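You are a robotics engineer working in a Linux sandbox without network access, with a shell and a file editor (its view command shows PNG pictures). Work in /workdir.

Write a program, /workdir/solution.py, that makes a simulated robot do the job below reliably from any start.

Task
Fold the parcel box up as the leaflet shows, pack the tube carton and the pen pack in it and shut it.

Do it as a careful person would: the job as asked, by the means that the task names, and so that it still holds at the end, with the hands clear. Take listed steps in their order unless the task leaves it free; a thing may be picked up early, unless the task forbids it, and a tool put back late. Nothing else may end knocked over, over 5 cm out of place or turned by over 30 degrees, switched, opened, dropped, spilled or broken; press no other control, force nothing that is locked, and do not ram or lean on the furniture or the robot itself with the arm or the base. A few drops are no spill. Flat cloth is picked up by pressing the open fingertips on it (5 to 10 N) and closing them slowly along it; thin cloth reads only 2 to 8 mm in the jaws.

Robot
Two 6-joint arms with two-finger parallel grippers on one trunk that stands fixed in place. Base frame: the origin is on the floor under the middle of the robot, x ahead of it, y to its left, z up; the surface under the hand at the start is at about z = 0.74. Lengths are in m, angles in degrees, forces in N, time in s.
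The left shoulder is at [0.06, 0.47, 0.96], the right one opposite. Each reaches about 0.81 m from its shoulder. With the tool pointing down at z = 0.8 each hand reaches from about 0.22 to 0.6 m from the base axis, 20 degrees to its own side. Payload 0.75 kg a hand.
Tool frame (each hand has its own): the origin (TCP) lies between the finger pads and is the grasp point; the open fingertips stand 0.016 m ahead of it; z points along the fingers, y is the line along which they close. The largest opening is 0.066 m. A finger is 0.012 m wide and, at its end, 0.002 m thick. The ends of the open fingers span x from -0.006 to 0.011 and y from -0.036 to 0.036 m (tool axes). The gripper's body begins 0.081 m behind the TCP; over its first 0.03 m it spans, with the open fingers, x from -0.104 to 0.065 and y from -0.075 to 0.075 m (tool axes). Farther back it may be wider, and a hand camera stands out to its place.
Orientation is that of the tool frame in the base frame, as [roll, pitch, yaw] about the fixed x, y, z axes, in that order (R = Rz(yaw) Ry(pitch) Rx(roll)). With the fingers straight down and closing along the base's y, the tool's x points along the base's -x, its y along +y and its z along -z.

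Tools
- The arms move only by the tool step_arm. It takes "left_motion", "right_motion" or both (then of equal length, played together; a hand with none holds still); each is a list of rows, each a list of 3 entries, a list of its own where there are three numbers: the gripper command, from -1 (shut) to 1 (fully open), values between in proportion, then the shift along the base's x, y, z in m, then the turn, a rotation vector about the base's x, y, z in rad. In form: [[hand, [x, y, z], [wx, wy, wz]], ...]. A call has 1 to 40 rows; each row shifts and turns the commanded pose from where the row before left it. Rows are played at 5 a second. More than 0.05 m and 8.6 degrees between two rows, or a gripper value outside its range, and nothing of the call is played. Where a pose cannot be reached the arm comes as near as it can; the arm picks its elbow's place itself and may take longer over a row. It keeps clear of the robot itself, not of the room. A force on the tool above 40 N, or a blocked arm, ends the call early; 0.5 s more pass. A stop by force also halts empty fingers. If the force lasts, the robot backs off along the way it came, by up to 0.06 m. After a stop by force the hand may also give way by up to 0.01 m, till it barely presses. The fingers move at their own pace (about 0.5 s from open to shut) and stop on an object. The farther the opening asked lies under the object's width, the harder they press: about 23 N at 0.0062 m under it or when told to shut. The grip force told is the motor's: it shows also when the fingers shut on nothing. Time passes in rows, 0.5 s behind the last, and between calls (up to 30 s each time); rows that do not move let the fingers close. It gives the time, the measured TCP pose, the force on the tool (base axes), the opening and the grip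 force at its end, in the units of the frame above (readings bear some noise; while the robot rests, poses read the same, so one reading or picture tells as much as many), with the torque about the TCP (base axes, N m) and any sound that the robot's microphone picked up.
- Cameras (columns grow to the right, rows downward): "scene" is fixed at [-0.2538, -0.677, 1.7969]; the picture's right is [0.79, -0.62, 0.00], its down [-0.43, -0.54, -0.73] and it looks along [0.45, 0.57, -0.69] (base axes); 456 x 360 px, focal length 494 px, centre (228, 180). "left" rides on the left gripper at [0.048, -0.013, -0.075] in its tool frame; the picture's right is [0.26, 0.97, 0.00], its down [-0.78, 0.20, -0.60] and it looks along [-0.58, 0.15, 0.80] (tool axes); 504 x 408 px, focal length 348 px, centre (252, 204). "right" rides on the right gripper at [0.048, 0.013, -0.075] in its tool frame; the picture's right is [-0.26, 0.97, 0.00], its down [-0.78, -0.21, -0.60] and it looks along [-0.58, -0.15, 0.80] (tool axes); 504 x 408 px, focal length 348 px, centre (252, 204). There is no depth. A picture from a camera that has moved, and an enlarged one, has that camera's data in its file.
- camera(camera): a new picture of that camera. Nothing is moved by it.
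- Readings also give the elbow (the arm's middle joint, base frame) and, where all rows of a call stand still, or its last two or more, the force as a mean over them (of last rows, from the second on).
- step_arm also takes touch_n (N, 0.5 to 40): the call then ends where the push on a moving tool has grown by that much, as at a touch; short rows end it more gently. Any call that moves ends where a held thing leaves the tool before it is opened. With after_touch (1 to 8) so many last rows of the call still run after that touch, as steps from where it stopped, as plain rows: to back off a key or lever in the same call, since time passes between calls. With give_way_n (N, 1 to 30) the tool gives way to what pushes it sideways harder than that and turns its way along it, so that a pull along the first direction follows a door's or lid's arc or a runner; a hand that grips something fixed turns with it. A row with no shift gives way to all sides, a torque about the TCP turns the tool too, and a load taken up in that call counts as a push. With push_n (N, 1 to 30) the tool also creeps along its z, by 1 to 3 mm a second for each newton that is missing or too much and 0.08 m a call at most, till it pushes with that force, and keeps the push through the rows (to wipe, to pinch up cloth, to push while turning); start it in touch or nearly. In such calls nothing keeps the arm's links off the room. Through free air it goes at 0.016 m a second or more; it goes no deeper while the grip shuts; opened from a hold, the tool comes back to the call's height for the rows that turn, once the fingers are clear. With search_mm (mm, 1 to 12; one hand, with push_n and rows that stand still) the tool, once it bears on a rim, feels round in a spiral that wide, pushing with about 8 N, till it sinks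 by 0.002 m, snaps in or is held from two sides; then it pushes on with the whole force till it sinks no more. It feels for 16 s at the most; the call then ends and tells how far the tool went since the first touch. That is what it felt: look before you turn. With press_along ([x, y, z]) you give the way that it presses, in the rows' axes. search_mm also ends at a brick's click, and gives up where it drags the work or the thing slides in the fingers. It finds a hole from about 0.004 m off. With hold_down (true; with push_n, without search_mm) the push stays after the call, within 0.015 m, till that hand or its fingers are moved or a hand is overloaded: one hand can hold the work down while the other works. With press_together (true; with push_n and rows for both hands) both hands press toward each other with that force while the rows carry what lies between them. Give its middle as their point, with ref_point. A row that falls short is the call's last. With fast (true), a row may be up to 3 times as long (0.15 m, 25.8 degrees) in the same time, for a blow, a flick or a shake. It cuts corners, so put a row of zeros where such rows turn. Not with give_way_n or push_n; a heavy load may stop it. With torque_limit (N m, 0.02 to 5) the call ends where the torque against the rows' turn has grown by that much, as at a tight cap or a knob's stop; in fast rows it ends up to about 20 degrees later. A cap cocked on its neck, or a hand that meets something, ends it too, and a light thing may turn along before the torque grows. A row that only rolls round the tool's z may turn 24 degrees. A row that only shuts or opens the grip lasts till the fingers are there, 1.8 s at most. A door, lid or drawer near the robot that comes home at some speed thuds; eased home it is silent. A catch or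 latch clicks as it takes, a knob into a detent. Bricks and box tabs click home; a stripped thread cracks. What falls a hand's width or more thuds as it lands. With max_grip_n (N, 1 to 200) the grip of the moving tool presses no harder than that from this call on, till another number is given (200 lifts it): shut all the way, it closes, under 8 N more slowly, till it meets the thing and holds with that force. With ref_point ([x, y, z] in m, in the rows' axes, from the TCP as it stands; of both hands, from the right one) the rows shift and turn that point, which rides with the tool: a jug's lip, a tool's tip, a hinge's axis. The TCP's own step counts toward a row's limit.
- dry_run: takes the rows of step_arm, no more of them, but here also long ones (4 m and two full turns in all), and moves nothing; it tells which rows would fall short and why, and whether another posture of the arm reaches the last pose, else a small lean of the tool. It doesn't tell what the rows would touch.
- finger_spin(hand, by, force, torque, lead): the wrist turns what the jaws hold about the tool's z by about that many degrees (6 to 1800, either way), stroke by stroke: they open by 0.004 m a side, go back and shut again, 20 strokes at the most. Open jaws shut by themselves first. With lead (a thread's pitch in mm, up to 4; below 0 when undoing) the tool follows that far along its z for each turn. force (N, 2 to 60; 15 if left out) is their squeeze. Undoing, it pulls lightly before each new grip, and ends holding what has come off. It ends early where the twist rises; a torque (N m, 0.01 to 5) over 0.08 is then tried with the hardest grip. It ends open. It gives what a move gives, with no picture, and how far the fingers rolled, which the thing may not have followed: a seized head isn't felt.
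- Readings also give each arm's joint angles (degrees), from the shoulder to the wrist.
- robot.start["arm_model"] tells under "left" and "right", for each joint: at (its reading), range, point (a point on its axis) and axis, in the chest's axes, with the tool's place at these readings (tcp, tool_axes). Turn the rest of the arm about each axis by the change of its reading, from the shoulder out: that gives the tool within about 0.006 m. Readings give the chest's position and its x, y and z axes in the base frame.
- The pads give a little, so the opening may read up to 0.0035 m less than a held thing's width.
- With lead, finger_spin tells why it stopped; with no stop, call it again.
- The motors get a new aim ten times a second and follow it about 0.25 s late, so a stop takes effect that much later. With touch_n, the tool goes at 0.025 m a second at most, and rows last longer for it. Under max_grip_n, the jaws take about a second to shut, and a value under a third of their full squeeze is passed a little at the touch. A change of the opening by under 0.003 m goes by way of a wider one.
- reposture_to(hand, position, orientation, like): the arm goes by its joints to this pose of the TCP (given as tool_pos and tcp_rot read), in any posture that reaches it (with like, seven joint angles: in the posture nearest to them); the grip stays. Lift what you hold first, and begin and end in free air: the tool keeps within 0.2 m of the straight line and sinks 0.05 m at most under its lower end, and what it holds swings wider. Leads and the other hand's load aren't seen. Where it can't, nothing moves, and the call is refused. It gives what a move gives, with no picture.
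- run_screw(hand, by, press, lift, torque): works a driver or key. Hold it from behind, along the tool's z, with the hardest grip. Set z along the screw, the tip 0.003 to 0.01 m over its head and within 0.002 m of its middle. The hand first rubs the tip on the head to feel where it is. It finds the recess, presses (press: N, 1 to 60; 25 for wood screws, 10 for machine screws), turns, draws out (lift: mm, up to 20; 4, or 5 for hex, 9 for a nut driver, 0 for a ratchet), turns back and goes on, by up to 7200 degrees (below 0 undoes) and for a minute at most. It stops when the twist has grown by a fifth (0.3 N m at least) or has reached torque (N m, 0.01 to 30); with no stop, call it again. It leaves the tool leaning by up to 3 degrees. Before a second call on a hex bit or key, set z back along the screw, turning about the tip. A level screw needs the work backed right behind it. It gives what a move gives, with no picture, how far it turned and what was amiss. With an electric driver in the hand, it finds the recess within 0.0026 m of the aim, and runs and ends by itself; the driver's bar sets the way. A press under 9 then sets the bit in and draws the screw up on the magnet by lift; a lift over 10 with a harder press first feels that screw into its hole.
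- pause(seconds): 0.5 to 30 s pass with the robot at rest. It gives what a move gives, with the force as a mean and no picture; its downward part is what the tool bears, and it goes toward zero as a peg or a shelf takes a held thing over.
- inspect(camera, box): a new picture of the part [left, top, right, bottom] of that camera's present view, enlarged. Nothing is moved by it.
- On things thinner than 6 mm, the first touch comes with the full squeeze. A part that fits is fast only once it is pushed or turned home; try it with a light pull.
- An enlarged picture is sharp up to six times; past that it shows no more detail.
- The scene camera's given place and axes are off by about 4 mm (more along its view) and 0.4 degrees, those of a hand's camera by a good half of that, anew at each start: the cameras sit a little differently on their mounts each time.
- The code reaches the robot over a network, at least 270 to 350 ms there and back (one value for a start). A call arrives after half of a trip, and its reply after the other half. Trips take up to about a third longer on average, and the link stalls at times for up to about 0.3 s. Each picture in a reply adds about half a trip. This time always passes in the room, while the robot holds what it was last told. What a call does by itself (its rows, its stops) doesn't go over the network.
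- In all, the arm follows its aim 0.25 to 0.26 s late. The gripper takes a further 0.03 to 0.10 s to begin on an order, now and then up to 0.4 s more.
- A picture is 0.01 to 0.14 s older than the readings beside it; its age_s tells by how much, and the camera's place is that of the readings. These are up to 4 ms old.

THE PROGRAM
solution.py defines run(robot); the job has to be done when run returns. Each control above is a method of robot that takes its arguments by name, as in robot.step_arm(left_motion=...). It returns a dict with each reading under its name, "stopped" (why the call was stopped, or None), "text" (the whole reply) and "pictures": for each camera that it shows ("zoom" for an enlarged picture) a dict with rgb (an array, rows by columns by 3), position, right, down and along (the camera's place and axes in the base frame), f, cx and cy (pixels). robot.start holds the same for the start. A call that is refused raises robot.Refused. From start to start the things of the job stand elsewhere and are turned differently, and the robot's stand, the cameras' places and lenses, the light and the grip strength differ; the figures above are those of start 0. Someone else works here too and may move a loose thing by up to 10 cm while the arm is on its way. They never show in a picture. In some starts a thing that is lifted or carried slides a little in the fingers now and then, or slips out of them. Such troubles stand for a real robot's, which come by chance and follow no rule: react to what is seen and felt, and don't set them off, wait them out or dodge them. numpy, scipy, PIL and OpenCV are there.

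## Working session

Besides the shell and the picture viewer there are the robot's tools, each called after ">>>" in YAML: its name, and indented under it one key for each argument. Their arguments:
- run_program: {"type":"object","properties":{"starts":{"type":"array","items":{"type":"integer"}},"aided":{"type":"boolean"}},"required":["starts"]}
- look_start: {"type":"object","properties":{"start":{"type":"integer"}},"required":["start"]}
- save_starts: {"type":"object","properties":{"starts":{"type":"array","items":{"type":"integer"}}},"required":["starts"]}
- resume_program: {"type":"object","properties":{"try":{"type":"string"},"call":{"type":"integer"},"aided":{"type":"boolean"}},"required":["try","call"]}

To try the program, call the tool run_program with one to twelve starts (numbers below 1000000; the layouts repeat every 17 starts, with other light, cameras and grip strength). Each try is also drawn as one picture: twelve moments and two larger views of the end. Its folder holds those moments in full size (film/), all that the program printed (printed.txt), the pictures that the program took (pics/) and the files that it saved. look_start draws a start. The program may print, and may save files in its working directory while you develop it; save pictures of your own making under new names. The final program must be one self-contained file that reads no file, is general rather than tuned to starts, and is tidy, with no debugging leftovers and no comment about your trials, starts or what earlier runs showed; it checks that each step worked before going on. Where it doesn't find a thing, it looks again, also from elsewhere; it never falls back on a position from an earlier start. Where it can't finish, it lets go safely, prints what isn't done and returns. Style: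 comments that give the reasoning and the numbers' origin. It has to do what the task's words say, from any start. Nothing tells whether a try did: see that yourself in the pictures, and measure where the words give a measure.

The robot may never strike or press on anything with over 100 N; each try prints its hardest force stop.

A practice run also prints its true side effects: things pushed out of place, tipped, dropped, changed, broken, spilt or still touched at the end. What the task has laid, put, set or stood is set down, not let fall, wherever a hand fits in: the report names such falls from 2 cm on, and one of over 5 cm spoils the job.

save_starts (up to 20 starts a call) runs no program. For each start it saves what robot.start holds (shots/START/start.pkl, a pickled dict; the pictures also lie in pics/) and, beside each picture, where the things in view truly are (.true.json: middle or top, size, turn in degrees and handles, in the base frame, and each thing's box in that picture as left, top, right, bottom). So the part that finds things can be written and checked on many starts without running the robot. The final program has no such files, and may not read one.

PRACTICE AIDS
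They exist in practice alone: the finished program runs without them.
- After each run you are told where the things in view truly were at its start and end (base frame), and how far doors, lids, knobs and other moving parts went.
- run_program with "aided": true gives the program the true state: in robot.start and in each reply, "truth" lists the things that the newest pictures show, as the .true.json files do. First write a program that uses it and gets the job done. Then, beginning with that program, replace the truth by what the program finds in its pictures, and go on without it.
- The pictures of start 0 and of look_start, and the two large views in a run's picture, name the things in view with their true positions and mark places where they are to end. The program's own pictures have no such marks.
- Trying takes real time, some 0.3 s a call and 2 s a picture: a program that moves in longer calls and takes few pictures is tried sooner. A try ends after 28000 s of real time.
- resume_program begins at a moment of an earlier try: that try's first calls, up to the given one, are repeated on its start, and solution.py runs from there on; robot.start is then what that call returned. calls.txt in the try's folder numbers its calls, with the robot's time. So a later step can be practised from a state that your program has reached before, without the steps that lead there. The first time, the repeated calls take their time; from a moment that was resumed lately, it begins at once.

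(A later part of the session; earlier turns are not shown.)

```bash
cd /workdir; cat src/core.py; ls runs/069_start44 runs/069_start44/film; cat dev/k1.py dev/k5.py dev/mont.py
```

```text
import contextlib
import itertools
import math
import re

import cv2
import numpy as np
from scipy.optimize import least_squares
from scipy.spatial.transform import Rotation

TABLE = 0.74
UP = np.array([0.0, 0.0, 1.0])


class Trouble(Exception):
    """A step did not work; the message says which."""


def turn(vector):
    return Rotation.from_rotvec(vector).as_matrix()


def turn_vector(matrix):
    return Rotation.from_matrix(matrix).as_rotvec()


def unit(vector):
    return np.asarray(vector, float) / np.linalg.norm(vector)


def sin(degrees):
    return math.sin(math.radians(degrees))


def cos(degrees):
    return math.cos(math.radians(degrees))


def tool_axes(along, side):
    """The tool's orientation: fingers along `along`, camera toward `side`."""
    z = unit(along)
    x = unit(side - z * np.dot(side, z))
    return np.stack([x, np.cross(z, x), z], 1)


# ---------------------------------------------------------------------------
# The arms
# ---------------------------------------------------------------------------

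# Link lengths as in robot.start["arm_model"]. The upper arm has a 60 mm dog-leg.
UPPER_ARM, DOG_LEG, FOREARM, WRIST_TO_TCP = 0.30594, math.atan2(0.06, 0.3), 0.300, 0.1997
SHOULDER = {"left": np.array([0.06, 0.47, 0.96]), "right": np.array([0.06, -0.47, 0.96])}
JOINT_RANGE = np.radians([[-173, 173], [-102, 68], [4, 176], [-173, 173], [-103, 124], [-173, 173]])
WRIST_TO_TOOL = np.array([[0, 0, 1.0], [0, 1, 0], [-1, 0, 0]])
TIP = 0.016         # the fingertips stand this far ahead of the TCP
WIDEST = 0.066
STRETCH = 0.585     # shoulder to wrist with the elbow still bent by 30 degrees
# Measured on the arms: how far each joint trails its aim through friction, and
# its stiffness in N m/rad.
DEAD_BAND = np.radians([0.15, 0.7, 0.45, 0.2, 0.35, 0.3])
STIFFNESS = np.array([73.0, 200, 220, 60, 120, 20])


def rot_x(a):
    c, s = math.cos(a), math.sin(a)
    return np.array([[1, 0, 0], [0, c, -s], [0, s, c]])


def rot_y(a):
    c, s = math.cos(a), math.sin(a)
    return np.array([[c, 0, s], [0, 1, 0], [-s, 0, c]])


def rot_z(a):
    c, s = math.cos(a), math.sin(a)
    return np.array([[c, -s, 0], [s, c, 0], [0, 0, 1]])


def forward(name, q, jacobian=False):
    """TCP position and orientation (and the Jacobian) for six joint angles."""
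    waist = rot_z(q[0])
    elbow = SHOULDER[name] + waist @ rot_y(q[1] + DOG_LEG) @ [0, 0, UPPER_ARM]
    fore = waist @ rot_y(q[1] + q[2] - math.pi / 2)
    wrist = elbow + fore[:, 0] * FOREARM
    rolled = fore @ rot_x(q[3])
    R = rolled @ rot_y(q[4]) @ rot_x(q[5]) @ WRIST_TO_TOOL
    p = wrist + R[:, 2] * WRIST_TO_TCP
    if not jacobian:
        return p, R
    axes = np.array([UP, waist[:, 1], waist[:, 1], fore[:, 0], rolled[:, 1], R[:, 2]])
    pivots = np.array([SHOULDER[name], SHOULDER[name], elbow, wrist, wrist, wrist])
    return np.vstack([np.cross(axes, p - pivots).T, axes.T])


def inverse(name, p, R):
    """Joint angles for a TCP pose, elbow up and wrist bent down; None if out of range."""
    d = p - R[:, 2] * WRIST_TO_TCP - SHOULDER[name]
    out, reach = math.hypot(d[0], d[1]), np.linalg.norm(d)
    if not 0.15 < reach < UPPER_ARM + FOREARM - 0.002:
        return None
    upper = math.atan2(out, d[2]) - math.acos(
        (UPPER_ARM ** 2 + reach ** 2 - FOREARM ** 2) / (2 * UPPER_ARM * reach))
    waist = math.atan2(d[1], d[0])
    pitch = math.atan2(UPPER_ARM * math.cos(upper) - d[2], out - UPPER_ARM * math.sin(upper))
    M = (rot_z(waist) @ rot_y(pitch)).T @ R @ WRIST_TO_TOOL.T
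    q = np.array([waist, upper - DOG_LEG, pitch + math.pi / 2 - upper + DOG_LEG,
                  math.atan2(M[1, 0], -M[2, 0]), math.acos(np.clip(M[0, 0], -1, 1)),
                  math.atan2(M[0, 1], M[0, 2])])
    return q if ((JOINT_RANGE[:, 0] < q) & (q < JOINT_RANGE[:, 1])).all() else None


class Way:
    """A waypoint; what is left out stays as it was.

    `point` is where the middle between the fingertips goes or, with `finger`
    (a direction), the inner edge of the fingertip on that side. `push` is the
    force that the hand is to exert there.
    """

    def __init__(self, point=None, R=None, opening=None, push=None, finger=None, rows=None):
        self.point, self.R, self.opening = point, R, opening
        self.push, self.finger, self.rows = push, finger, rows


def tip_offset(R, opening, finger):
    """From the TCP to the fingertip that a Way names, in the base frame."""
    side = 0 if finger is None else np.sign(R[:, 1] @ finger)
    return R @ [0, side * max(opening, 0) / 2, TIP]


class Arm:
    """One arm: turns wanted true poses and forces into rows for step_arm.

    Three things stand between command and fingertip. The joints read a little
    wrong (`offsets`, found with the hand camera). They sag (`sag`, learned
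    whenever the hand rests in free air). And they trail and give like springs
    with friction, which is added to the command beforehand; that is also how
    the hand is made to push with a given force.
    """

    def __init__(self, name, reading):
        self.name = name
        self.offsets, self.mount = np.zeros(6), np.zeros(6)
        self.sag = np.zeros(6)
        self.drag = np.zeros(6)     # the way each joint last moved, -1 to 1
        self.read(reading)
        self.opening = self.width
        self.restart()
        if "pictures" in reading and name in reading["pictures"]:
            picture = reading["pictures"][name]
            self.grey = np.ones(3)
            self.camera_p = (picture["position"] - self.read_p) @ self.read_R
            self.camera_R = self.read_R.T @ camera_axes(picture)

    def read(self, reading):
        name = self.name
        self.read_p = np.array(reading[name + "_tool_pos"])
        self.read_R = Rotation.from_euler("xyz", reading[name + "_tcp_rot"], degrees=True).as_matrix()
        q = np.radians(reading[name + "_joint angles"])[[0, 1, 3, 4, 5, 6]]
        self.q = q * [-1, 1, 1, -1, 1, -1] if name == "left" else q     # the left arm reads mirrored
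        self.force = np.array(reading[name + "_ft_force"])
        self.width = reading[name + "_grip_width"]
        shift, twist = self.misreading(self.q)
        self.p, self.R = self.read_p + shift, twist @ self.read_R

    def correct(self, offsets, mount):
        """Take on a new calibration; the hand is then to stay where it truly is."""
        self.offsets, self.mount = offsets, mount
        shift, twist = self.misreading(self.q)
        p, R = self.read_p + shift, twist @ self.read_R
        self.aim_p, self.aim_R = self.aim_p + p - self.p, R @ self.R.T @ self.aim_R
        self.p, self.R = p, R

    def misreading(self, q):
        p, R = forward(self.name, q)
        true_p, true_R = forward(self.name, q + self.offsets)
        return true_p - p, true_R @ R.T

    def restart(self):
        """Take the present pose as aim and command, as the robot does after a stop."""
        self.sent_p, self.sent_R = self.read_p.copy(), self.read_R.copy()
        self.aim_p, self.aim_R, self.push = self.p.copy(), self.R.copy(), np.zeros(3)
        self.want_p, self.want_R, self.want_q = self.read_p.copy(), self.read_R.copy(), self.q.copy()
        self.command = (self.opening, self.sent_p, self.sent_R)
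        self.sag = np.zeros(6)

    def tip(self, finger=None):
        return self.p + tip_offset(self.R, self.width, finger)

    def aimed_tip(self, finger=None):
        return self.aim_p + tip_offset(self.aim_R, self.opening, finger)

    def row(self, p, R, opening, push):
        q = inverse(self.name, p, R)
        if q is None:
            raise Trouble(f"the {self.name} hand cannot reach {np.round(p, 3)}")
        self.aim_p, self.aim_R, self.opening, self.push = p, R, opening, push
        shift, twist = self.misreading(q)
        self.want_p, self.want_R = p - shift - self.sag[:3], turn(-self.sag[3:]) @ twist.T @ R
        want_q = inverse(self.name, self.want_p, self.want_R)
        if want_q is not None:
            self.drag = np.clip(self.drag + (want_q - self.want_q) / math.radians(0.1), -1, 1)
            self.want_q = want_q
        J = forward(self.name, q, jacobian=True)
        lead = J @ (DEAD_BAND * self.drag + J[:3].T @ push / STIFFNESS)
        # The gripper makes steps under 3 mm by way of a wider opening, so they are saved up.
        grip = opening if abs(opening - self.command[0]) > 0.0032 or opening == 0 else self.command[0]
        self.command = (grip, self.want_p + lead[:3], turn(lead[3:]) @ self.want_R)
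        return self.command

    def send(self, command):
        """The row of step_arm that takes the robot's commanded pose on to `command`."""
        grip, p, R = command
        shift, twist = p - self.sent_p, turn_vector(R @ self.sent_R.T)
        part = 1 / max(1, np.linalg.norm(shift) / 0.049, np.linalg.norm(twist) / math.radians(8.5))
        self.sent_p, self.sent_R = self.sent_p + part * shift, turn(part * twist) @ self.sent_R
        return [float(np.clip(2 * grip / WIDEST - 1, -1, 1)), (part * shift).tolist(), (part * twist).tolist()]

    def rows(self, ways, step):
        """Commands through the waypoints, `step` metres, 6 degrees and 4 N a row at most."""
        rows = []
        for way in ways:
            R0, opening0, push0 = self.aim_R, self.opening, self.push
            point0 = self.aimed_tip(way.finger)
            point = point0 if way.point is None else np.asarray(way.point, float)
            twist = np.zeros(3) if way.R is None else turn_vector(way.R @ R0.T)
            opening = opening0 if way.opening is None else way.opening
            push = push0 if way.push is None else np.asarray(way.push, float)
            count = way.rows or math.ceil(max(1, np.linalg.norm(point - point0) / step,
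                                              np.linalg.norm(twist) / math.radians(6),
                                              np.linalg.norm(push - push0) / 4))
            for part in np.arange(1, count + 1) / count:
                R, now = turn(twist * part) @ R0, opening0 + (opening - opening0) * part
                p = point0 + (point - point0) * part - tip_offset(R, now, way.finger)
                rows.append(self.row(p, R, now, push0 + (push - push0) * part))
        return rows

    def reachable(self, point, R):
        """`point` for the fingertips, drawn level toward the shoulder if the arm would be at full stretch."""
        wrist = point - R[:, 2] * (TIP + WRIST_TO_TCP) - SHOULDER[self.name]
        excess = max(1 - math.sqrt(STRETCH ** 2 - wrist[2] ** 2) / np.linalg.norm(wrist[:2]), 0)
        return point - excess * np.r_[wrist[:2], 0]

    def reaches(self, point, R):
        return np.allclose(self.reachable(point, R), point)

    def can_take(self, way):
        return inverse(self.name, way.point - TIP * way.R[:, 2], way.R) is not None

    def swing(self, way):
        """Waypoints to `way` along a straight line in joint space, which keeps the wrist in range."""
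        opening = self.opening if way.opening is None else way.opening
        goal = way.point - tip_offset(way.R, opening, way.finger)
        q0, q1 = inverse(self.name, self.aim_p, self.aim_R), inverse(self.name, goal, way.R)
        if q0 is None or q1 is None:
            raise Trouble(f"the {self.name} hand cannot reach {np.round(goal, 3)}")
        count = math.ceil(max(1, np.abs(q1 - q0).max() / 0.1))
        ways = []
        for part in np.arange(1, count + 1) / count:
            p, R = forward(self.name, q0 + (q1 - q0) * part)
            p[2] = max(p[2], min(self.aim_p[2], goal[2]))
            ways.append(Way(p + R[:, 2] * TIP, R, opening))
        return ways

    def learn_sag(self):
        # Only most of the error is taken up: joints that reverse overshoot a little.
        sag = np.r_[self.read_p - self.want_p, turn_vector(self.read_R @ self.want_R.T)]
        self.sag += 0.75 * (sag - self.sag)


class Rig:
    """Both arms."""

    def __init__(self, robot):
        self.robot = robot
        self.arms = {name: Arm(name, robot.start) for name in SHOULDER}
        self.reply, self.clicks = robot.start, 0

    def note(self, reply):
        self.reply = reply
        self.clicks += reply["text"].partition("heard:")[2].count("click")
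        for arm in self.arms.values():
            arm.read(reply)

    def move(self, plans, step=0.03):
        """Play {arm: waypoints} together. Raises Trouble if the robot stops the call."""
        saved = {arm: dict(vars(arm)) for arm in plans}
        try:
            rows = {arm: arm.rows([ways] if isinstance(ways, Way) else ways, step)
                    for arm, ways in plans.items()}
        except Trouble:
            for arm in plans:
                vars(arm).update(saved[arm])
            raise
        count, done = max(map(len, rows.values())), 0
        while done < count:
            part = range(done, min(done + 40, count))
            self.note(self.robot.step_arm(**{
                arm.name + "_motion": [arm.send(own[min(i, len(own) - 1)]) for i in part]
                for arm, own in rows.items()}))
            done = part.stop
            short = [line for line in self.reply["text"].splitlines() if "out of reach" in line]
            why = self.reply["stopped"] or (short[0] if short else "")
            if "held thing left" in why:
                # Card that slides out from between two pushing fingers counts as
                # lost. Both hands then rest where they are: go on from there.
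                row = re.search(r"row (\d+)", why)
                done = part.start + int(row[1]) if row else done
                count = max(count, done + 2)
                for arm in self.arms.values():
                    arm.sent_p, arm.sent_R = arm.read_p, arm.read_R
                    rows.setdefault(arm, [arm.command])
            elif why:
                for arm in self.arms.values():
                    arm.restart()
                raise Trouble(why)

    def settle(self, *arms, within=0.0012):
        """In free air: learn the sag and close in on the aim."""
        for _ in range(3):
            for arm in arms:
                if np.linalg.norm(arm.force) > 12:
                    raise Trouble(f"the {arm.name} hand met something on its way")
                arm.learn_sag()
            off = [arm for arm in arms
                   if np.linalg.norm(arm.tip() - arm.aimed_tip()) > within
                   or np.linalg.norm(turn_vector(arm.R @ arm.aim_R.T)) > 0.025]
            if not off:
                return
            self.move({arm: Way(rows=2) for arm in off})
            arms = off

    def insist(self, directions, most, within=0.001):
        """Push each of {arm: direction} harder, up to `most` newtons, till it is at its aim that way."""
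        for _ in range(6):
            plans = {}
            for arm, direction in directions.items():
                short = (arm.aimed_tip() - arm.tip()) @ direction
                give = np.sum((direction @ forward(arm.name, arm.q, jacobian=True)[:3]) ** 2 / STIFFNESS)
                now = arm.push @ direction
                more = np.clip(now + 0.9 * short / give, 0, most) - now
                if abs(short) > within and abs(more) > 0.1:
                    plans[arm] = Way(push=arm.push + more * direction, rows=2)
            if not plans:
                return
            self.move(plans)

    def travel(self, plans, height, within=0.0012):
        """Take {arm: waypoint} up to `height` above the table, across and down to the waypoint."""
        moves = {}
        for arm, way in plans.items():
            saved = dict(vars(arm))
            start = arm.aimed_tip()
            ways = [Way(push=np.zeros(3))] if arm.push.any() else []
            if start[2] < TABLE + height:
                ways.append(Way(arm.reachable(np.r_[start[:2], TABLE + height], arm.aim_R)))
            try:
                arm.rows(ways, 0.03)
                above = arm.reachable(np.r_[way.point[:2], max(way.point[2], TABLE + height)], way.R)
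                ways += arm.swing(Way(above, way.R, way.opening, finger=way.finger))
            finally:
                vars(arm).update(saved)
            moves[arm] = ways + [Way(way.point, finger=way.finger)]
        self.move(moves)
        self.settle(*plans, within=within)

    def pause(self, seconds):
        self.note(self.robot.pause(seconds=seconds))

    def picture(self, camera):
        return self.robot.camera(camera=camera)["pictures"][camera]


runs/069_start44:
calls.txt
film
film.png
log.pkl
notes.txt
pics
printed.txt
solution.py

runs/069_start44/film:
00_0s.png
01_41s.png
02_107s.png
03_149s.png
04_205s.png
05_338s.png
06_472s.png
07_727s.png
08_862s.png
09_1010s.png
10_1247s.png
11_1333s.png
import sys,re
from rp import *
G=load(['core','box','sight','calib','fold','job','dev']); Box=G['Box']
np.set_printoptions(precision=1,suppress=True,linewidth=220)
run=int(sys.argv[1]); a,b=sys.argv[3],sys.argv[4]; keys=sys.argv[5].split(',')
for k in map(int,sys.argv[2].split(',')):
    L=getlog(run,k); N=open(f'/workdir/runs/{run:03d}_start{k}/notes.txt').read().splitlines()
    def num(tag,after=0):
        if tag.isdigit(): return int(tag)
        return next(int(l.split()[0]) for l in N if l.split()[1:] and l.split()[0].isdigit() and ' '.join(l.split()[1:]).startswith(tag) and int(l.split()[0])>after)
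    n0=num(a); n1=num(b,n0); print('####',k)
    rig=mkrig(G,k%17); box=None
    for e in L:
        if e['call']=='look':
            for n,c in e['cal'].items(): rig.arms[n].offsets,rig.arms[n].mount=c[:2]
            err=e['fit'][0]-e['true'][0]; continue
        if e['truth'] and any(t['name']=='parcel box' for t in e['truth']) or box: box=G['truth_box'](e,box)
        if n0<=e['n']<=n1 and e['call']=='step_arm':
            bb=box.copy(); bb.place=bb.place+[*err[:2],0]
            out=[]
            for n in (('left','right') if box.flip>0 else ('right','left')):
                arm=rig.arms[n]; arm.read(e['read']); z=-arm.R[:,2]@bb.axes
                out.append(f"{bb.local(arm.tip())} L{np.degrees(np.arctan2(z[1],z[2])):.0f} F{arm.force@bb.axes} w{arm.width*1e3:.1f} g{e['read'][n+'_gripper_force']:.0f}")
            S={v:k_ for k_,v in G['SH_'].items()}
            print(e['n'],' '.join(f"{s}{box.angle[S[s]]:.0f}" for s in keys),f"@{box.place[0]*1e3:.0f},{box.place[1]*1e3:.0f}",*out[:int(sys.argv[6]) if len(sys.argv)>6 else 1],'CLICK' if 'click' in e['text'] else '')
import sys,re
from rp import *
G=load(['core','box','sight','calib','fold','job','dev']); Box=G['Box']
np.set_printoptions(precision=1,suppress=True,linewidth=220)
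run,k,n0,n1=map(int,sys.argv[1:5]); keys=sys.argv[5].split(',')
L=getlog(run,k); rig=mkrig(G,k%17); box=None; lk=next(e for e in L if e['call']=='look')
for n,c in lk['cal'].items(): rig.arms[n].offsets,rig.arms[n].mount=c[:2]
S={v:k_ for k_,v in G['SH_'].items()}
for e in L:
    if e['call']=='look': continue
    if e['truth'] and any(t['name']=='parcel box' for t in e['truth']) or box: box=G['truth_box'](e,box)
    if n0<=e['n']<=n1 and e['call']=='step_arm':
        arm=rig.arms['left' if box.flip>0 else 'right']; arm.read(e['read']); z=-arm.R[:,2]@box.axes
        print(e['n'],' '.join(f"{s}{box.angle[S[s]]:.0f}" for s in keys),f"@{box.place[0]*1e3:.0f},{box.place[1]*1e3:.0f}",f"{box.local(arm.tip())} L{np.degrees(np.arctan2(z[1],z[2])):.0f} F{arm.force@box.axes} w{arm.width*1e3:.1f} g{e['read'][arm.name+'_gripper_force']:.0f}",'CLICK' if 'click' in e['text'] else '')
import sys,pickle,numpy as np
from PIL import Image,ImageDraw
def mont(ims,out,cols=3,scale=1,labels=None):
    w=max(i.shape[1] for i in ims);h=max(i.shape[0] for i in ims)
    W=Image.new('RGB',(w*cols,h*((len(ims)+cols-1)//cols)))
    for k,i in enumerate(ims):
        I=Image.fromarray(np.ascontiguousarray(i))
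        if labels: ImageDraw.Draw(I).text((3,3),str(labels[k]),fill=(255,0,255))
        W.paste(I,((k%cols)*w,(k//cols)*h))
    if scale!=1: W=W.resize((int(W.width*scale),int(W.height*scale)),Image.LANCZOS)
    W.save(out)
if __name__=='__main__':
    import glob
    d=sorted(glob.glob(f'/workdir/runs/{int(sys.argv[1]):03d}_*'))[0]
    L=pickle.load(open(d+'/log.pkl','rb'))
    L=[e for e in L if 'pic' in e]
    idx=eval(sys.argv[2]) if len(sys.argv)>2 else range(len(L))
    mont([L[i]['pic']['rgb'] for i in idx],'/workdir/m.png',int(sys.argv[3]) if len(sys.argv)>3 else 3,float(sys.argv[4]) if len(sys.argv)>4 else 1,[f"{i} {L[i]['tag']}" for i in idx])
```

```bash
cd /workdir; diff src_v68/fold.py src/fold.py; diff src_v68/job.py src/job.py; grep -E "bent|^== .*(back|wing)" runs/068_start{18,19,30}/notes.txt | sed -E 's/(FW|WT|IW|FS|FFE|NS|NFE)=(8[0-9]|9[0-9]|nan) //g' | cut -c1-200
```

```text
73,79c73,83
<         plans = {}
<         for arm, v in spots.items():
<             path = np.array([Box(*each).at(0, v, CARD + 3) for each in np.linspace(box.place, place, rows + 1)])
<             plans[arm] = [Way(point, push=3.5 * step / max(np.linalg.norm(step), 0.001) - 8 * UP, rows=1)
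<                           for point, step in zip(path[1:], np.diff(path, axis=0))]
<             plans[arm] += [Way(rows=2), Way(push=NO_PUSH, rows=3), Way(path[-1] + 0.02 * UP, rows=2)]
<         rig.move(plans)
---
>         for done in range(0, rows, 6):
>             plans = {}
>             for arm, v in spots.items():
>                 # An arm that stretches out sags and digs in, so the load is set anew every 5 cm.
>                 load = np.clip(0.6 * (12.5 - arm.force[2]) - arm.push[2], 0, 9)
>                 path = np.array([Box(*each).at(0, v, CARD + 3) for each in np.linspace(box.place, place, rows + 1)[done:done + 7]])
>                 plans[arm] = [Way(point, push=3.5 * step / max(np.linalg.norm(step), 0.001) - load * UP, rows=1)
>                               for point, step in zip(path[1:], np.diff(path, axis=0))]
>             rig.move(plans)
>             self.tell("dragged", *spots)
>         rig.move({arm: [Way(push=NO_PUSH, rows=3), Way(arm.aimed_tip() + 0.02 * UP, rows=2)] for arm in spots})
128c132,133
<         rig.move({arm: [at(angle, 4) for angle in (15, 30, 45, 60)],
---
>         # Far out on the table the wrist does not bend all the way.
>         rig.move({arm: [way for way in (at(angle, 4) for angle in (15, 30, 45, 52, 60)) if arm.can_take(way)],
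294,295c299,301
<         for way in ((47, 100, 56, 28), (58, 86, 56, 28), (69, 75, 56, 27), (80, 69, 51, 27),
<                     (80, 85, 37, 28), (81, 100, 22, 30), (87, 98, 17, 30), (88, 112, 8, 31)):
---
>         path = ((47, 100, 56, 28), (58, 86, 56, 28), (69, 75, 56, 27), (80, 69, 51, 27),
>                 (80, 85, 37, 28), (81, 100, 22, 30), (87, 98, 17, 30), (88, 112, 8, 31))
>         for way in path:
297a304,307
>         if arm.force[2] > 21.5:
>             # Sliding past the ears takes up to 19 N. The bend that the wall keeps helps the next try.
>             rig.move({arm: [claw(*way) for way in path[-2:1:-1]]}, 0.006)
>             raise Trouble("the inner wall sits on the ears")
323c333
<         """Press on the wall's top over each tab, which drives it fully home."""
---
>         """Press on the inner wall's top edge over each tab, which drives it fully home."""
325a336
>         # The fingertips lie across the edge, at v = 74, and reach from 2 mm behind their origin to 8 mm ahead of it.
327,328c338,339
<             rig.travel({arm: Way(box.at(u, 77, 58), box.hand(0, 0), 0)}, 0.058)
<             rig.move({arm: [Way(box.at(u, 77, 51)), Way(push=-force * UP), Way(rows=3)]}, 0.004)
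---
>             rig.travel({arm: Way(box.at(u, 71, 58), box.hand(0, 0, (0, 1)), 0)}, 0.058)
>             rig.move({arm: [Way(box.at(u, 71, 51)), Way(push=-force * UP), Way(rows=3)]}, 0.004)
347,349c358,359
<     # The back wall and the lid. Raised all the way the back wall springs back to 38
<     # degrees, where nothing would back the lid while its wings are folded. So it first
<     # gets a slight bend, by which the lid hovers and a finger fits under wings and flap.
---
>     # The back wall and the lid. The back ears keep the wall from being folded past square,
>     # so it springs back to 38 degrees and stands only once the lid is shut.
351c361,402
<     def bend_back(self):
---
>     def steady(self):
>         """Grip the near wall at its front end and bear down, with the hand leaning out of the lid's way."""
>         box, rig, holder = self.box, self.rig, self.hand(1)
>         rig.travel({holder: Way(box.at(-91.3, 27, 35), box.hand(0, 49, (0, 1)), 0.04)}, 0.09, within=0.002)
>         self.grip(holder, "near side")
>         rig.move({holder: [Way(push=-10 * UP), Way(rows=2)]})
> 
>     def unsteady(self):
>         self.rig.move({self.hand(1): [Way(push=NO_PUSH), *opened(0.025), Way(self.box.at(-91.3, 120, 100))]}, 0.015)
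> 
>     def raise_back(self):
>         """Lift the lid till the back wall stands square, and let it down to where the wall springs back."""
>         box, rig = self.box, self.rig
>         arm, holder, out = self.hand(-1), self.hand(1), box.along(0, -1, 0)
>         # The flap has to stay between the open fingers, and reaches farther while it is flat.
>         height, radius = (9, 150) if box.angle["flap"] < 30 else (35, 128)
>         rig.travel({arm: Way(box.at(0, -335, height), box.hand(0, -54), WIDEST, finger=out)}, 0.1, within=0.002)
>         under = Way(box.at(0, -293, 9), finger=out)
>         if box.angle["back"] < 4:
>             # Tilted by 6 degrees, the box lifts the flap's end off the table.
>             self.grip_front()
>             rig.move({holder: [Way(box.at(0, 81, 25), box.hand(0, 6), rows=4), Way(rows=2)]})
>             rig.move({arm: under}, 0.008)
>             rig.move({holder: [Way(box.at(0, 78, 24), box.hand(0, 0), rows=3), *opened(0.04)]})
>         self.steady()
>         rig.move({arm: [under, Way(box.at(0, -132 - radius, 10), finger=out)]}, 0.01)
> 
>         def at(back, lid, gap=0):
>             box.angle.update(back=back, lid=lid)
>             return Way(box.arc("lid", lid, radius, 0, gap), finger=out)
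> 
>         rig.move({arm: [at(*way) for way in ((15, 8), (30, 20), (45, 25), (60, 25), (75, 25), (90, 25))] + [Way(rows=3)]}, 0.012)
>         self.tell("back up", arm, holder)
>         rig.move({arm: [at(75, 15), at(55, 10), at(38, 8, 15),
>                         Way(at(38, 8, 15).point + 0.06 * out + 0.045 * UP, finger=out)]}, 0.015)
>         self.unsteady()
> 
>     def lay_back(self):
>         """Press the lid down again, for the table has to back it while its wings and flap are folded.
> 
>         It then hovers, so that a finger fits under them.
>         """
354,366c405,419
<         out = box.along(0, -1, 0)
<         rig.travel({arm: Way(box.at(0, -335, 9), box.hand(0, -54), WIDEST, finger=out)}, 0.08, within=0.002)
<         self.grip_front()
<         # Tilted by 6 degrees, the box lifts the flap's end off the table.
<         rig.move({holder: [Way(box.at(0, 81, 25), box.hand(0, 6), rows=4), Way(rows=2)]})
<         rig.move({arm: Way(box.at(0, -294, 9), finger=out)}, 0.008)
<         rig.move({holder: [Way(box.at(0, 78, 24), box.hand(0, 0), rows=3), *opened(0.04)]})
<         self.hold(holder, 0, -40, 10)
<         rig.move({arm: [Way(box.arc("back", angle, 205, 0), finger=out, push=2 * box.normal("back", angle))
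<                         for angle in range(8, 41, 8)] + [Way(rows=3)]}, 0.01)
<         self.tell("bent", holder, arm)
<         rig.move({arm: [Way(box.arc("back", 20, 205, 0), finger=out, push=NO_PUSH),
<                         Way(box.at(0, -290, 20), finger=out), Way(box.at(0, -335, 20), finger=out)]}, 0.015)
---
>         raised = np.array([box.angle["back"], box.angle["lid"]])
> 
>         def at(part, gap):
>             box.angle["back"], box.angle["lid"] = part * raised
>             return Way(box.on("lid", 0, -170, CARD + gap), box.hand(0, 5), 0)
> 
>         rig.travel({arm: at(1, 20), holder: Way(box.at(0, 15, 18), box.hand(0, 25), 0)}, 0.21, within=0.003)
>         self.press(holder, 0, 15, 13)
>         self.tell("above", arm, holder)
>         rig.move({arm: [at(part, 2) for part in (1, 0.7, 0.4, 0.15)]}, 0.006)
>         self.press(arm, 0, -170, 14)
>         self.tell("laid", arm, holder)
>         rig.pause(20)
>         rig.move({arm: [Way(push=NO_PUSH), Way(box.at(0, -170, 60))]}, 0.008)
>         self.tell("up again", arm, holder)
368c421
<         box.angle["back"] = 8
---
>         box.angle.update(back=11, lid=2)
446,473d498
<     def steady(self):
<         """Grip the near wall at its front end and bear down, with the hand leaning out of the lid's way."""
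<         box, rig, holder = self.box, self.rig, self.hand(1)
<         rig.travel({holder: Way(box.at(-91.3, 27, 35), box.hand(0, 49, (0, 1)), 0.04)}, 0.09, within=0.002)
<         self.grip(holder, "near side")
<         rig.move({holder: [Way(push=-10 * UP), Way(rows=2)]})
< 
<     def unsteady(self):
<         self.rig.move({self.hand(1): [Way(push=NO_PUSH), *opened(0.025), Way(self.box.at(-91.3, 120, 100))]}, 0.015)
< 
<     def raise_back(self):
<         """Lift the lid till the back wall stands square, and let it down to where the wall springs back."""
<         box, rig = self.box, self.rig
<         arm, out = self.hand(-1), box.along(0, -1, 0)
<         self.steady()
<         rig.travel({arm: Way(box.at(0, -335, 35), box.hand(0, -54), WIDEST, finger=out)}, 0.1, within=0.002)
<         rig.move({arm: [Way(box.at(0, -292, 10), finger=out), Way(box.at(0, -260, 10), finger=out)]}, 0.01)
< 
<         def at(back, lid, gap=0):
<             box.angle.update(back=back, lid=lid)
<             return Way(box.arc("lid", lid, 128, 0, gap), finger=out)
< 
<         rig.move({arm: [at(*way) for way in ((15, 8), (30, 20), (45, 25), (60, 25), (75, 25), (90, 25))] + [Way(rows=3)]}, 0.012)
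<         self.tell("back up", arm)
<         rig.move({arm: [at(75, 15), at(55, 10), at(38, 8, 15),
<                         Way(at(38, 8, 15).point + 0.06 * out + 0.045 * UP, finger=out)]}, 0.015)
<         self.unsteady()
< 
524c549
<         # degrees from shut. Then the outer finger lets the flap go and passes outside the wall.
---
>         # degrees from shut. Then the outer finger lets the flap go and rises clear of the wall.
527c552,553
<         rig.move({tucker: [Way(tucker.aimed_tip(-out), None, 0.062, NO_PUSH, finger=-out, rows=5), Way(rows=2)]})
---
>         rig.move({tucker: [Way(tucker.aimed_tip(-out), box.hand(0, -9), 0.062, NO_PUSH, finger=-out, rows=6), Way(rows=2)],
>                   arm: Way(push=NO_PUSH, rows=4)})
529,532c555,557
<         for z in 56, 52, 48:
<             rig.move({tucker: [Way(box.at(0, 31, z), push=-4 * UP, finger=-out), Way(rows=2)]}, 0.003)
<             if tucker.force[2] > 20:
<                 break
---
>         # The level lid's top is at z = 48.8; it comes back up by about 2 degrees, which is 4 mm here.
>         rig.move({tucker: [Way(box.at(0, 31, 45), finger=-out), Way(rows=2)]}, 0.003)
>         rig.insist({tucker: -UP}, 14)
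535,537c560
<         rig.move({tucker: [Way(push=NO_PUSH), Way(box.at(0, 31, 90), finger=-out)]}, 0.008)
<         self.tell("top off", arm, tucker)
<         rig.move({arm: [Way(push=NO_PUSH), Way(box.at(0, -120, 50))]}, 0.008)
---
>         rig.move({tucker: [Way(push=NO_PUSH), Way(box.at(0, 31, 90), finger=-out)], arm: [Way(rows=5), Way(box.at(0, -120, 50))]}, 0.008)
75,76c75,76
<     def fold(self, place, move, least, chains=None):
<         """Make a move with the box at `place`, till a look shows the `least` angles."""
---
>     def fold(self, place, move, least, chains=None, most=180):
>         """Make a move with the box at `place`, till a look shows the `least` angles and none of them over `most`."""
81c81
<             if self.look(least, chains):
---
>             if self.look(least, chains) and max(self.box.angle[name] for name in least) <= most:
238c238
<     def fold_lid(self):
---
>     def lift_lid(self, y):
239a240,242
>         self.fold(self.place(0.39, y, 0.11), self.raise_back, {"back": 28}, [("back", "lid")])
> 
>     def fold_lid(self):
241c244
<         self.fold(near, self.bend_back, {"back": 4})
---
>         self.fold(self.place(0.39, 0.07, 0.11), self.lay_back, {"back": 4}, [("back", "lid")], most=20)
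245c248
<         self.fold(self.middle(), self.raise_back, {"back": 28}, [("back", "lid")])
---
>         self.lift_lid(0.025)
266c269,270
<                 ("folding the back wall, the wings and the flap", self.fold_lid),
---
>                 ("raising the back wall", lambda: self.lift_lid(0.07)),
>                 ("folding the wings and the flap", self.fold_lid),
runs/068_start18/notes.txt:== 204 t=549 turning in the back ears: FBE=81 NBE=82 @0.360,0.031,89 moved [-0.9 -1.4 -0.8] err [-0.3  0.3  0. ] sh 0.97 {'FBE': 83, 'NBE': 83}
runs/068_start18/notes.txt:== 280 t=725 folding the back wall, the wings and the flap: FBE=81 NBE=82 @0.402,0.155,90 moved [-3.  -2.9 -0.3] err [ 0.   2.1 -0.3] sh 1.00 {}
runs/068_start18/notes.txt:293 bent BW=26 LID=19 FBE=81 NBE=82 @0.404,0.159,-269 l [ -3.5 -41.5   3.2] F[ 0.1 -0.  17.3] w0.0 r [  -5.5 -219.4  160.4] F[ 0.9  0.2 -3.5] w65.5
runs/068_start18/notes.txt:== 299 t=774 folding the back wall, the wings and the flap: BW=7 LID=4 FBE=81 NBE=82 @0.403,0.159,91 moved [1.3 3.1 1. ] err [ 0.3  1.2 -0.3] sh 0.99 {'BW': 10}
runs/068_start18/notes.txt:== 329 t=841 folding the back wall, the wings and the flap: BW=6 LID=2 FBE=81 NBE=82 NW=96 @0.408,0.158,89 moved [ 4.6 -0.7 -1.6] err [0.6 0.9 0.1] sh 0.99 {'NW': 95}
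runs/068_start18/notes.txt:== 336 t=861 folding the back wall, the wings and the flap: BW=5 LID=3 FBE=81 NBE=82 NW=96 @0.360,0.161,90 moved [ 0.2  1.2 -0.1] err [ 0.2  0.2 -0.1] sh 0.98 {}
runs/068_start18/notes.txt:== 358 t=912 folding the back wall, the wings and the flap: BW=5 LID=2 FBE=81 FaW=98 NBE=82 NW=96 @0.359,0.161,90 moved [-1.9  1.3  0.2] err [-0.3  1.5  0.1] sh 0.97 {'FaW':
runs/068_start18/notes.txt:== 373 t=954 folding the back wall, the wings and the flap: BW=5 LID=2 FL=69 FBE=81 FaW=98 NBE=82 NW=96 @0.360,0.161,90 moved [ 1.7 -0.9 -0.6] err [ 0.4  0.6 -0.4] sh 0.99 {
runs/068_start18/notes.txt:== 377 t=961 folding the back wall, the wings and the flap: BW=5 LID=2 FL=69 FBE=81 FaW=98 NBE=82 NW=96 @0.360,0.161,90 moved [ 1.7 -1.3 -0.5] err [ 0.4  0.2 -0.4] sh 0.96 {
runs/068_start18/notes.txt:== 385 t=981 folding the back wall, the wings and the flap: BW=5 LID=2 FL=69 FBE=81 FaW=98 NBE=82 NW=96 @0.394,0.027,90 moved [ 4.   1.6 -0.2] err [ 0.  -0.4 -0.2] sh 0.95 {
runs/068_start18/notes.txt:== 401 t=1025 folding the back wall, the wings and the flap: BW=33 LID=14 FL=69 FBE=81 FaW=98 NBE=83 NW=96 @0.398,0.030,91 moved [4.4 2.4 0.8] err [ 0.4 -1.  -0.3] sh 0.97 {
runs/068_start19/notes.txt:== 228 t=618 turning in the back ears: FBE=82 NBE=82 @0.363,0.036,91 moved [-1.2 -2.  -0.5] err [-3.3 -1.6 -0.9] sh 0.99 {'FBE': 83, 'NBE': 83}
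runs/068_start19/notes.txt:== 310 t=808 folding the back wall, the wings and the flap: FBE=81 NBE=82 @0.407,0.159,90 moved [ 0.  -2.4 -0.2] err [-2.  -1.4 -0.2] sh 1.00 {}
runs/068_start19/notes.txt:323 bent BW=26 LID=16 FL=2 FBE=82 NBE=82 @0.409,0.160,-269 l [ -5.7 -39.8   3.1] F[-1.1  1.6 21.6] w0.2 r [  -7.9 -221.2  154.8] F[-0.3 -0.7 -3.4] w65.7
runs/068_start19/notes.txt:== 329 t=858 folding the back wall, the wings and the flap: BW=7 LID=2 FBE=82 NBE=82 @0.407,0.162,91 moved [0.7 2.3 0.8] err [-1.3 -2.1 -0.4] sh 0.98 {'BW': 8}
runs/068_start19/notes.txt:== 357 t=925 folding the back wall, the wings and the flap: BW=6 FBE=82 NBE=82 NW=97 @0.411,0.161,90 moved [ 3.  -0.7 -1. ] err [-2.2 -1.9 -0.4] sh 0.99 {'NW': 95}
runs/068_start19/notes.txt:== 366 t=949 folding the back wall, the wings and the flap: BW=6 FBE=82 NBE=82 NW=97 @0.364,0.162,91 moved [2.4 0.4 0.3] err [-1.6 -1.6 -0.7] sh 0.99 {}
runs/068_start19/notes.txt:== 387 t=1000 folding the back wall, the wings and the flap: BW=6 FBE=81 FaW=98 NBE=82 NW=97 @0.363,0.162,91 moved [-1.4  0.4  0.3] err [-1.6 -1.6 -0.4] sh 0.97 {'FaW': 97}
runs/068_start19/notes.txt:== 401 t=1042 folding the back wall, the wings and the flap: BW=6 FL=66 FBE=81 FaW=98 NBE=82 NW=97 @0.365,0.162,91 moved [ 1.  -0.4 -0.4] err [-2.6 -2.  -0.9] sh 0.99 {'FL':
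runs/068_start19/notes.txt:== 409 t=1066 folding the back wall, the wings and the flap: BW=6 FL=66 FBE=81 FaW=98 NBE=82 NW=97 @0.396,0.029,91 moved [2.9 1.7 0.1] err [-3.1 -2.3 -0.9] sh 0.94 {'FL': 82
runs/068_start19/notes.txt:== 423 t=1108 folding the back wall, the wings and the flap: BW=38 LID=9 FL=66 FBE=81 FaW=98 NBE=84 NW=97 @0.398,0.029,91 moved [ 1.6 -0.   0.3] err [-3.5 -2.3 -0.6] sh 0.88
runs/068_start30/notes.txt:== 208 t=571 turning in the back ears: FBE=82 NBE=82 @0.353,0.038,90 moved [-2.1 -0.4 -0.4] err [ 3.6 -1.2 -0.6] sh 0.95 {'FBE': 83, 'NBE': 83}
runs/068_start30/notes.txt:== 286 t=754 folding the back wall, the wings and the flap: FBE=81 NBE=82 @0.398,0.160,90 moved [-3.5 -0.1 -0.4] err [ 3.5 -0.1 -0.4] sh 1.00 {}
runs/068_start30/notes.txt:300 bent BW=26 LID=16 FBE=81 NBE=82 @0.401,0.164,-269 l [ -1.9 -43.3   2.7] F[-2.   0.4 19.3] w0.0 r [  -1.1 -223.8  155.6] F[ 1.3 -0.4 -3.2] w65.9
runs/068_start30/notes.txt:== 306 t=805 folding the back wall, the wings and the flap: BW=7 LID=2 FBE=81 NBE=82 @0.401,0.164,91 moved [3.1 3.4 0.8] err [ 3.6 -0.8 -0.6] sh 0.99 {'BW': 9, 'NFE': 83}
runs/068_start30/notes.txt:== 333 t=869 folding the back wall, the wings and the flap: BW=6 FBE=81 NBE=82 NW=97 @0.404,0.164,89 moved [ 2.8  0.7 -1.2] err [ 3.7 -0.5  0.3] sh 0.99 {'NFE': 82, 'NW': 96
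runs/068_start30/notes.txt:== 343 t=893 folding the back wall, the wings and the flap: BW=6 FBE=81 NBE=82 NW=97 @0.358,0.164,90 moved [1.4 3.6 0.3] err [ 3.4 -0.4  0.3] sh 0.99 {'NFE': 82}
runs/068_start30/notes.txt:== 364 t=944 folding the back wall, the wings and the flap: BW=6 FBE=81 FaW=99 NBE=82 NW=97 @0.356,0.165,91 moved [-2.2  1.3  0.4] err [ 3.5 -0.4 -0.3] sh 0.98 {'FaW': 97, '
runs/068_start30/notes.txt:== 377 t=984 folding the back wall, the wings and the flap: BW=6 FL=68 FBE=81 FaW=99 NBE=82 NW=97 @0.356,0.165,90 moved [ 0.4  0.9 -0.3] err [3.9 0.5 0.4] sh 0.99 {'FL': 65,
runs/068_start30/notes.txt:== 381 t=991 folding the back wall, the wings and the flap: BW=6 FL=68 FBE=81 FaW=99 NBE=82 NW=97 @0.356,0.165,90 moved [ 0.4  0.3 -0.4] err [ 3.9 -0.1  0.3] sh 0.98 {'FL': 
runs/068_start30/notes.txt:== 391 t=1014 folding the back wall, the wings and the flap: BW=5 FL=68 FBE=81 FaW=99 NBE=82 NW=97 @0.390,0.030,91 moved [2.9 4.2 0.7] err [ 2.9 -0.8 -0.3] sh 0.93 {'NFE': 8
runs/068_start30/notes.txt:== 406 t=1057 folding the back wall, the wings and the flap: BW=36 LID=13 FL=67 FBE=81 FaW=99 NBE=84 NW=97 @0.393,0.029,91 moved [ 3.2 -1.4  0.5] err [ 3.2 -1.2  0.1] sh 0.9
```

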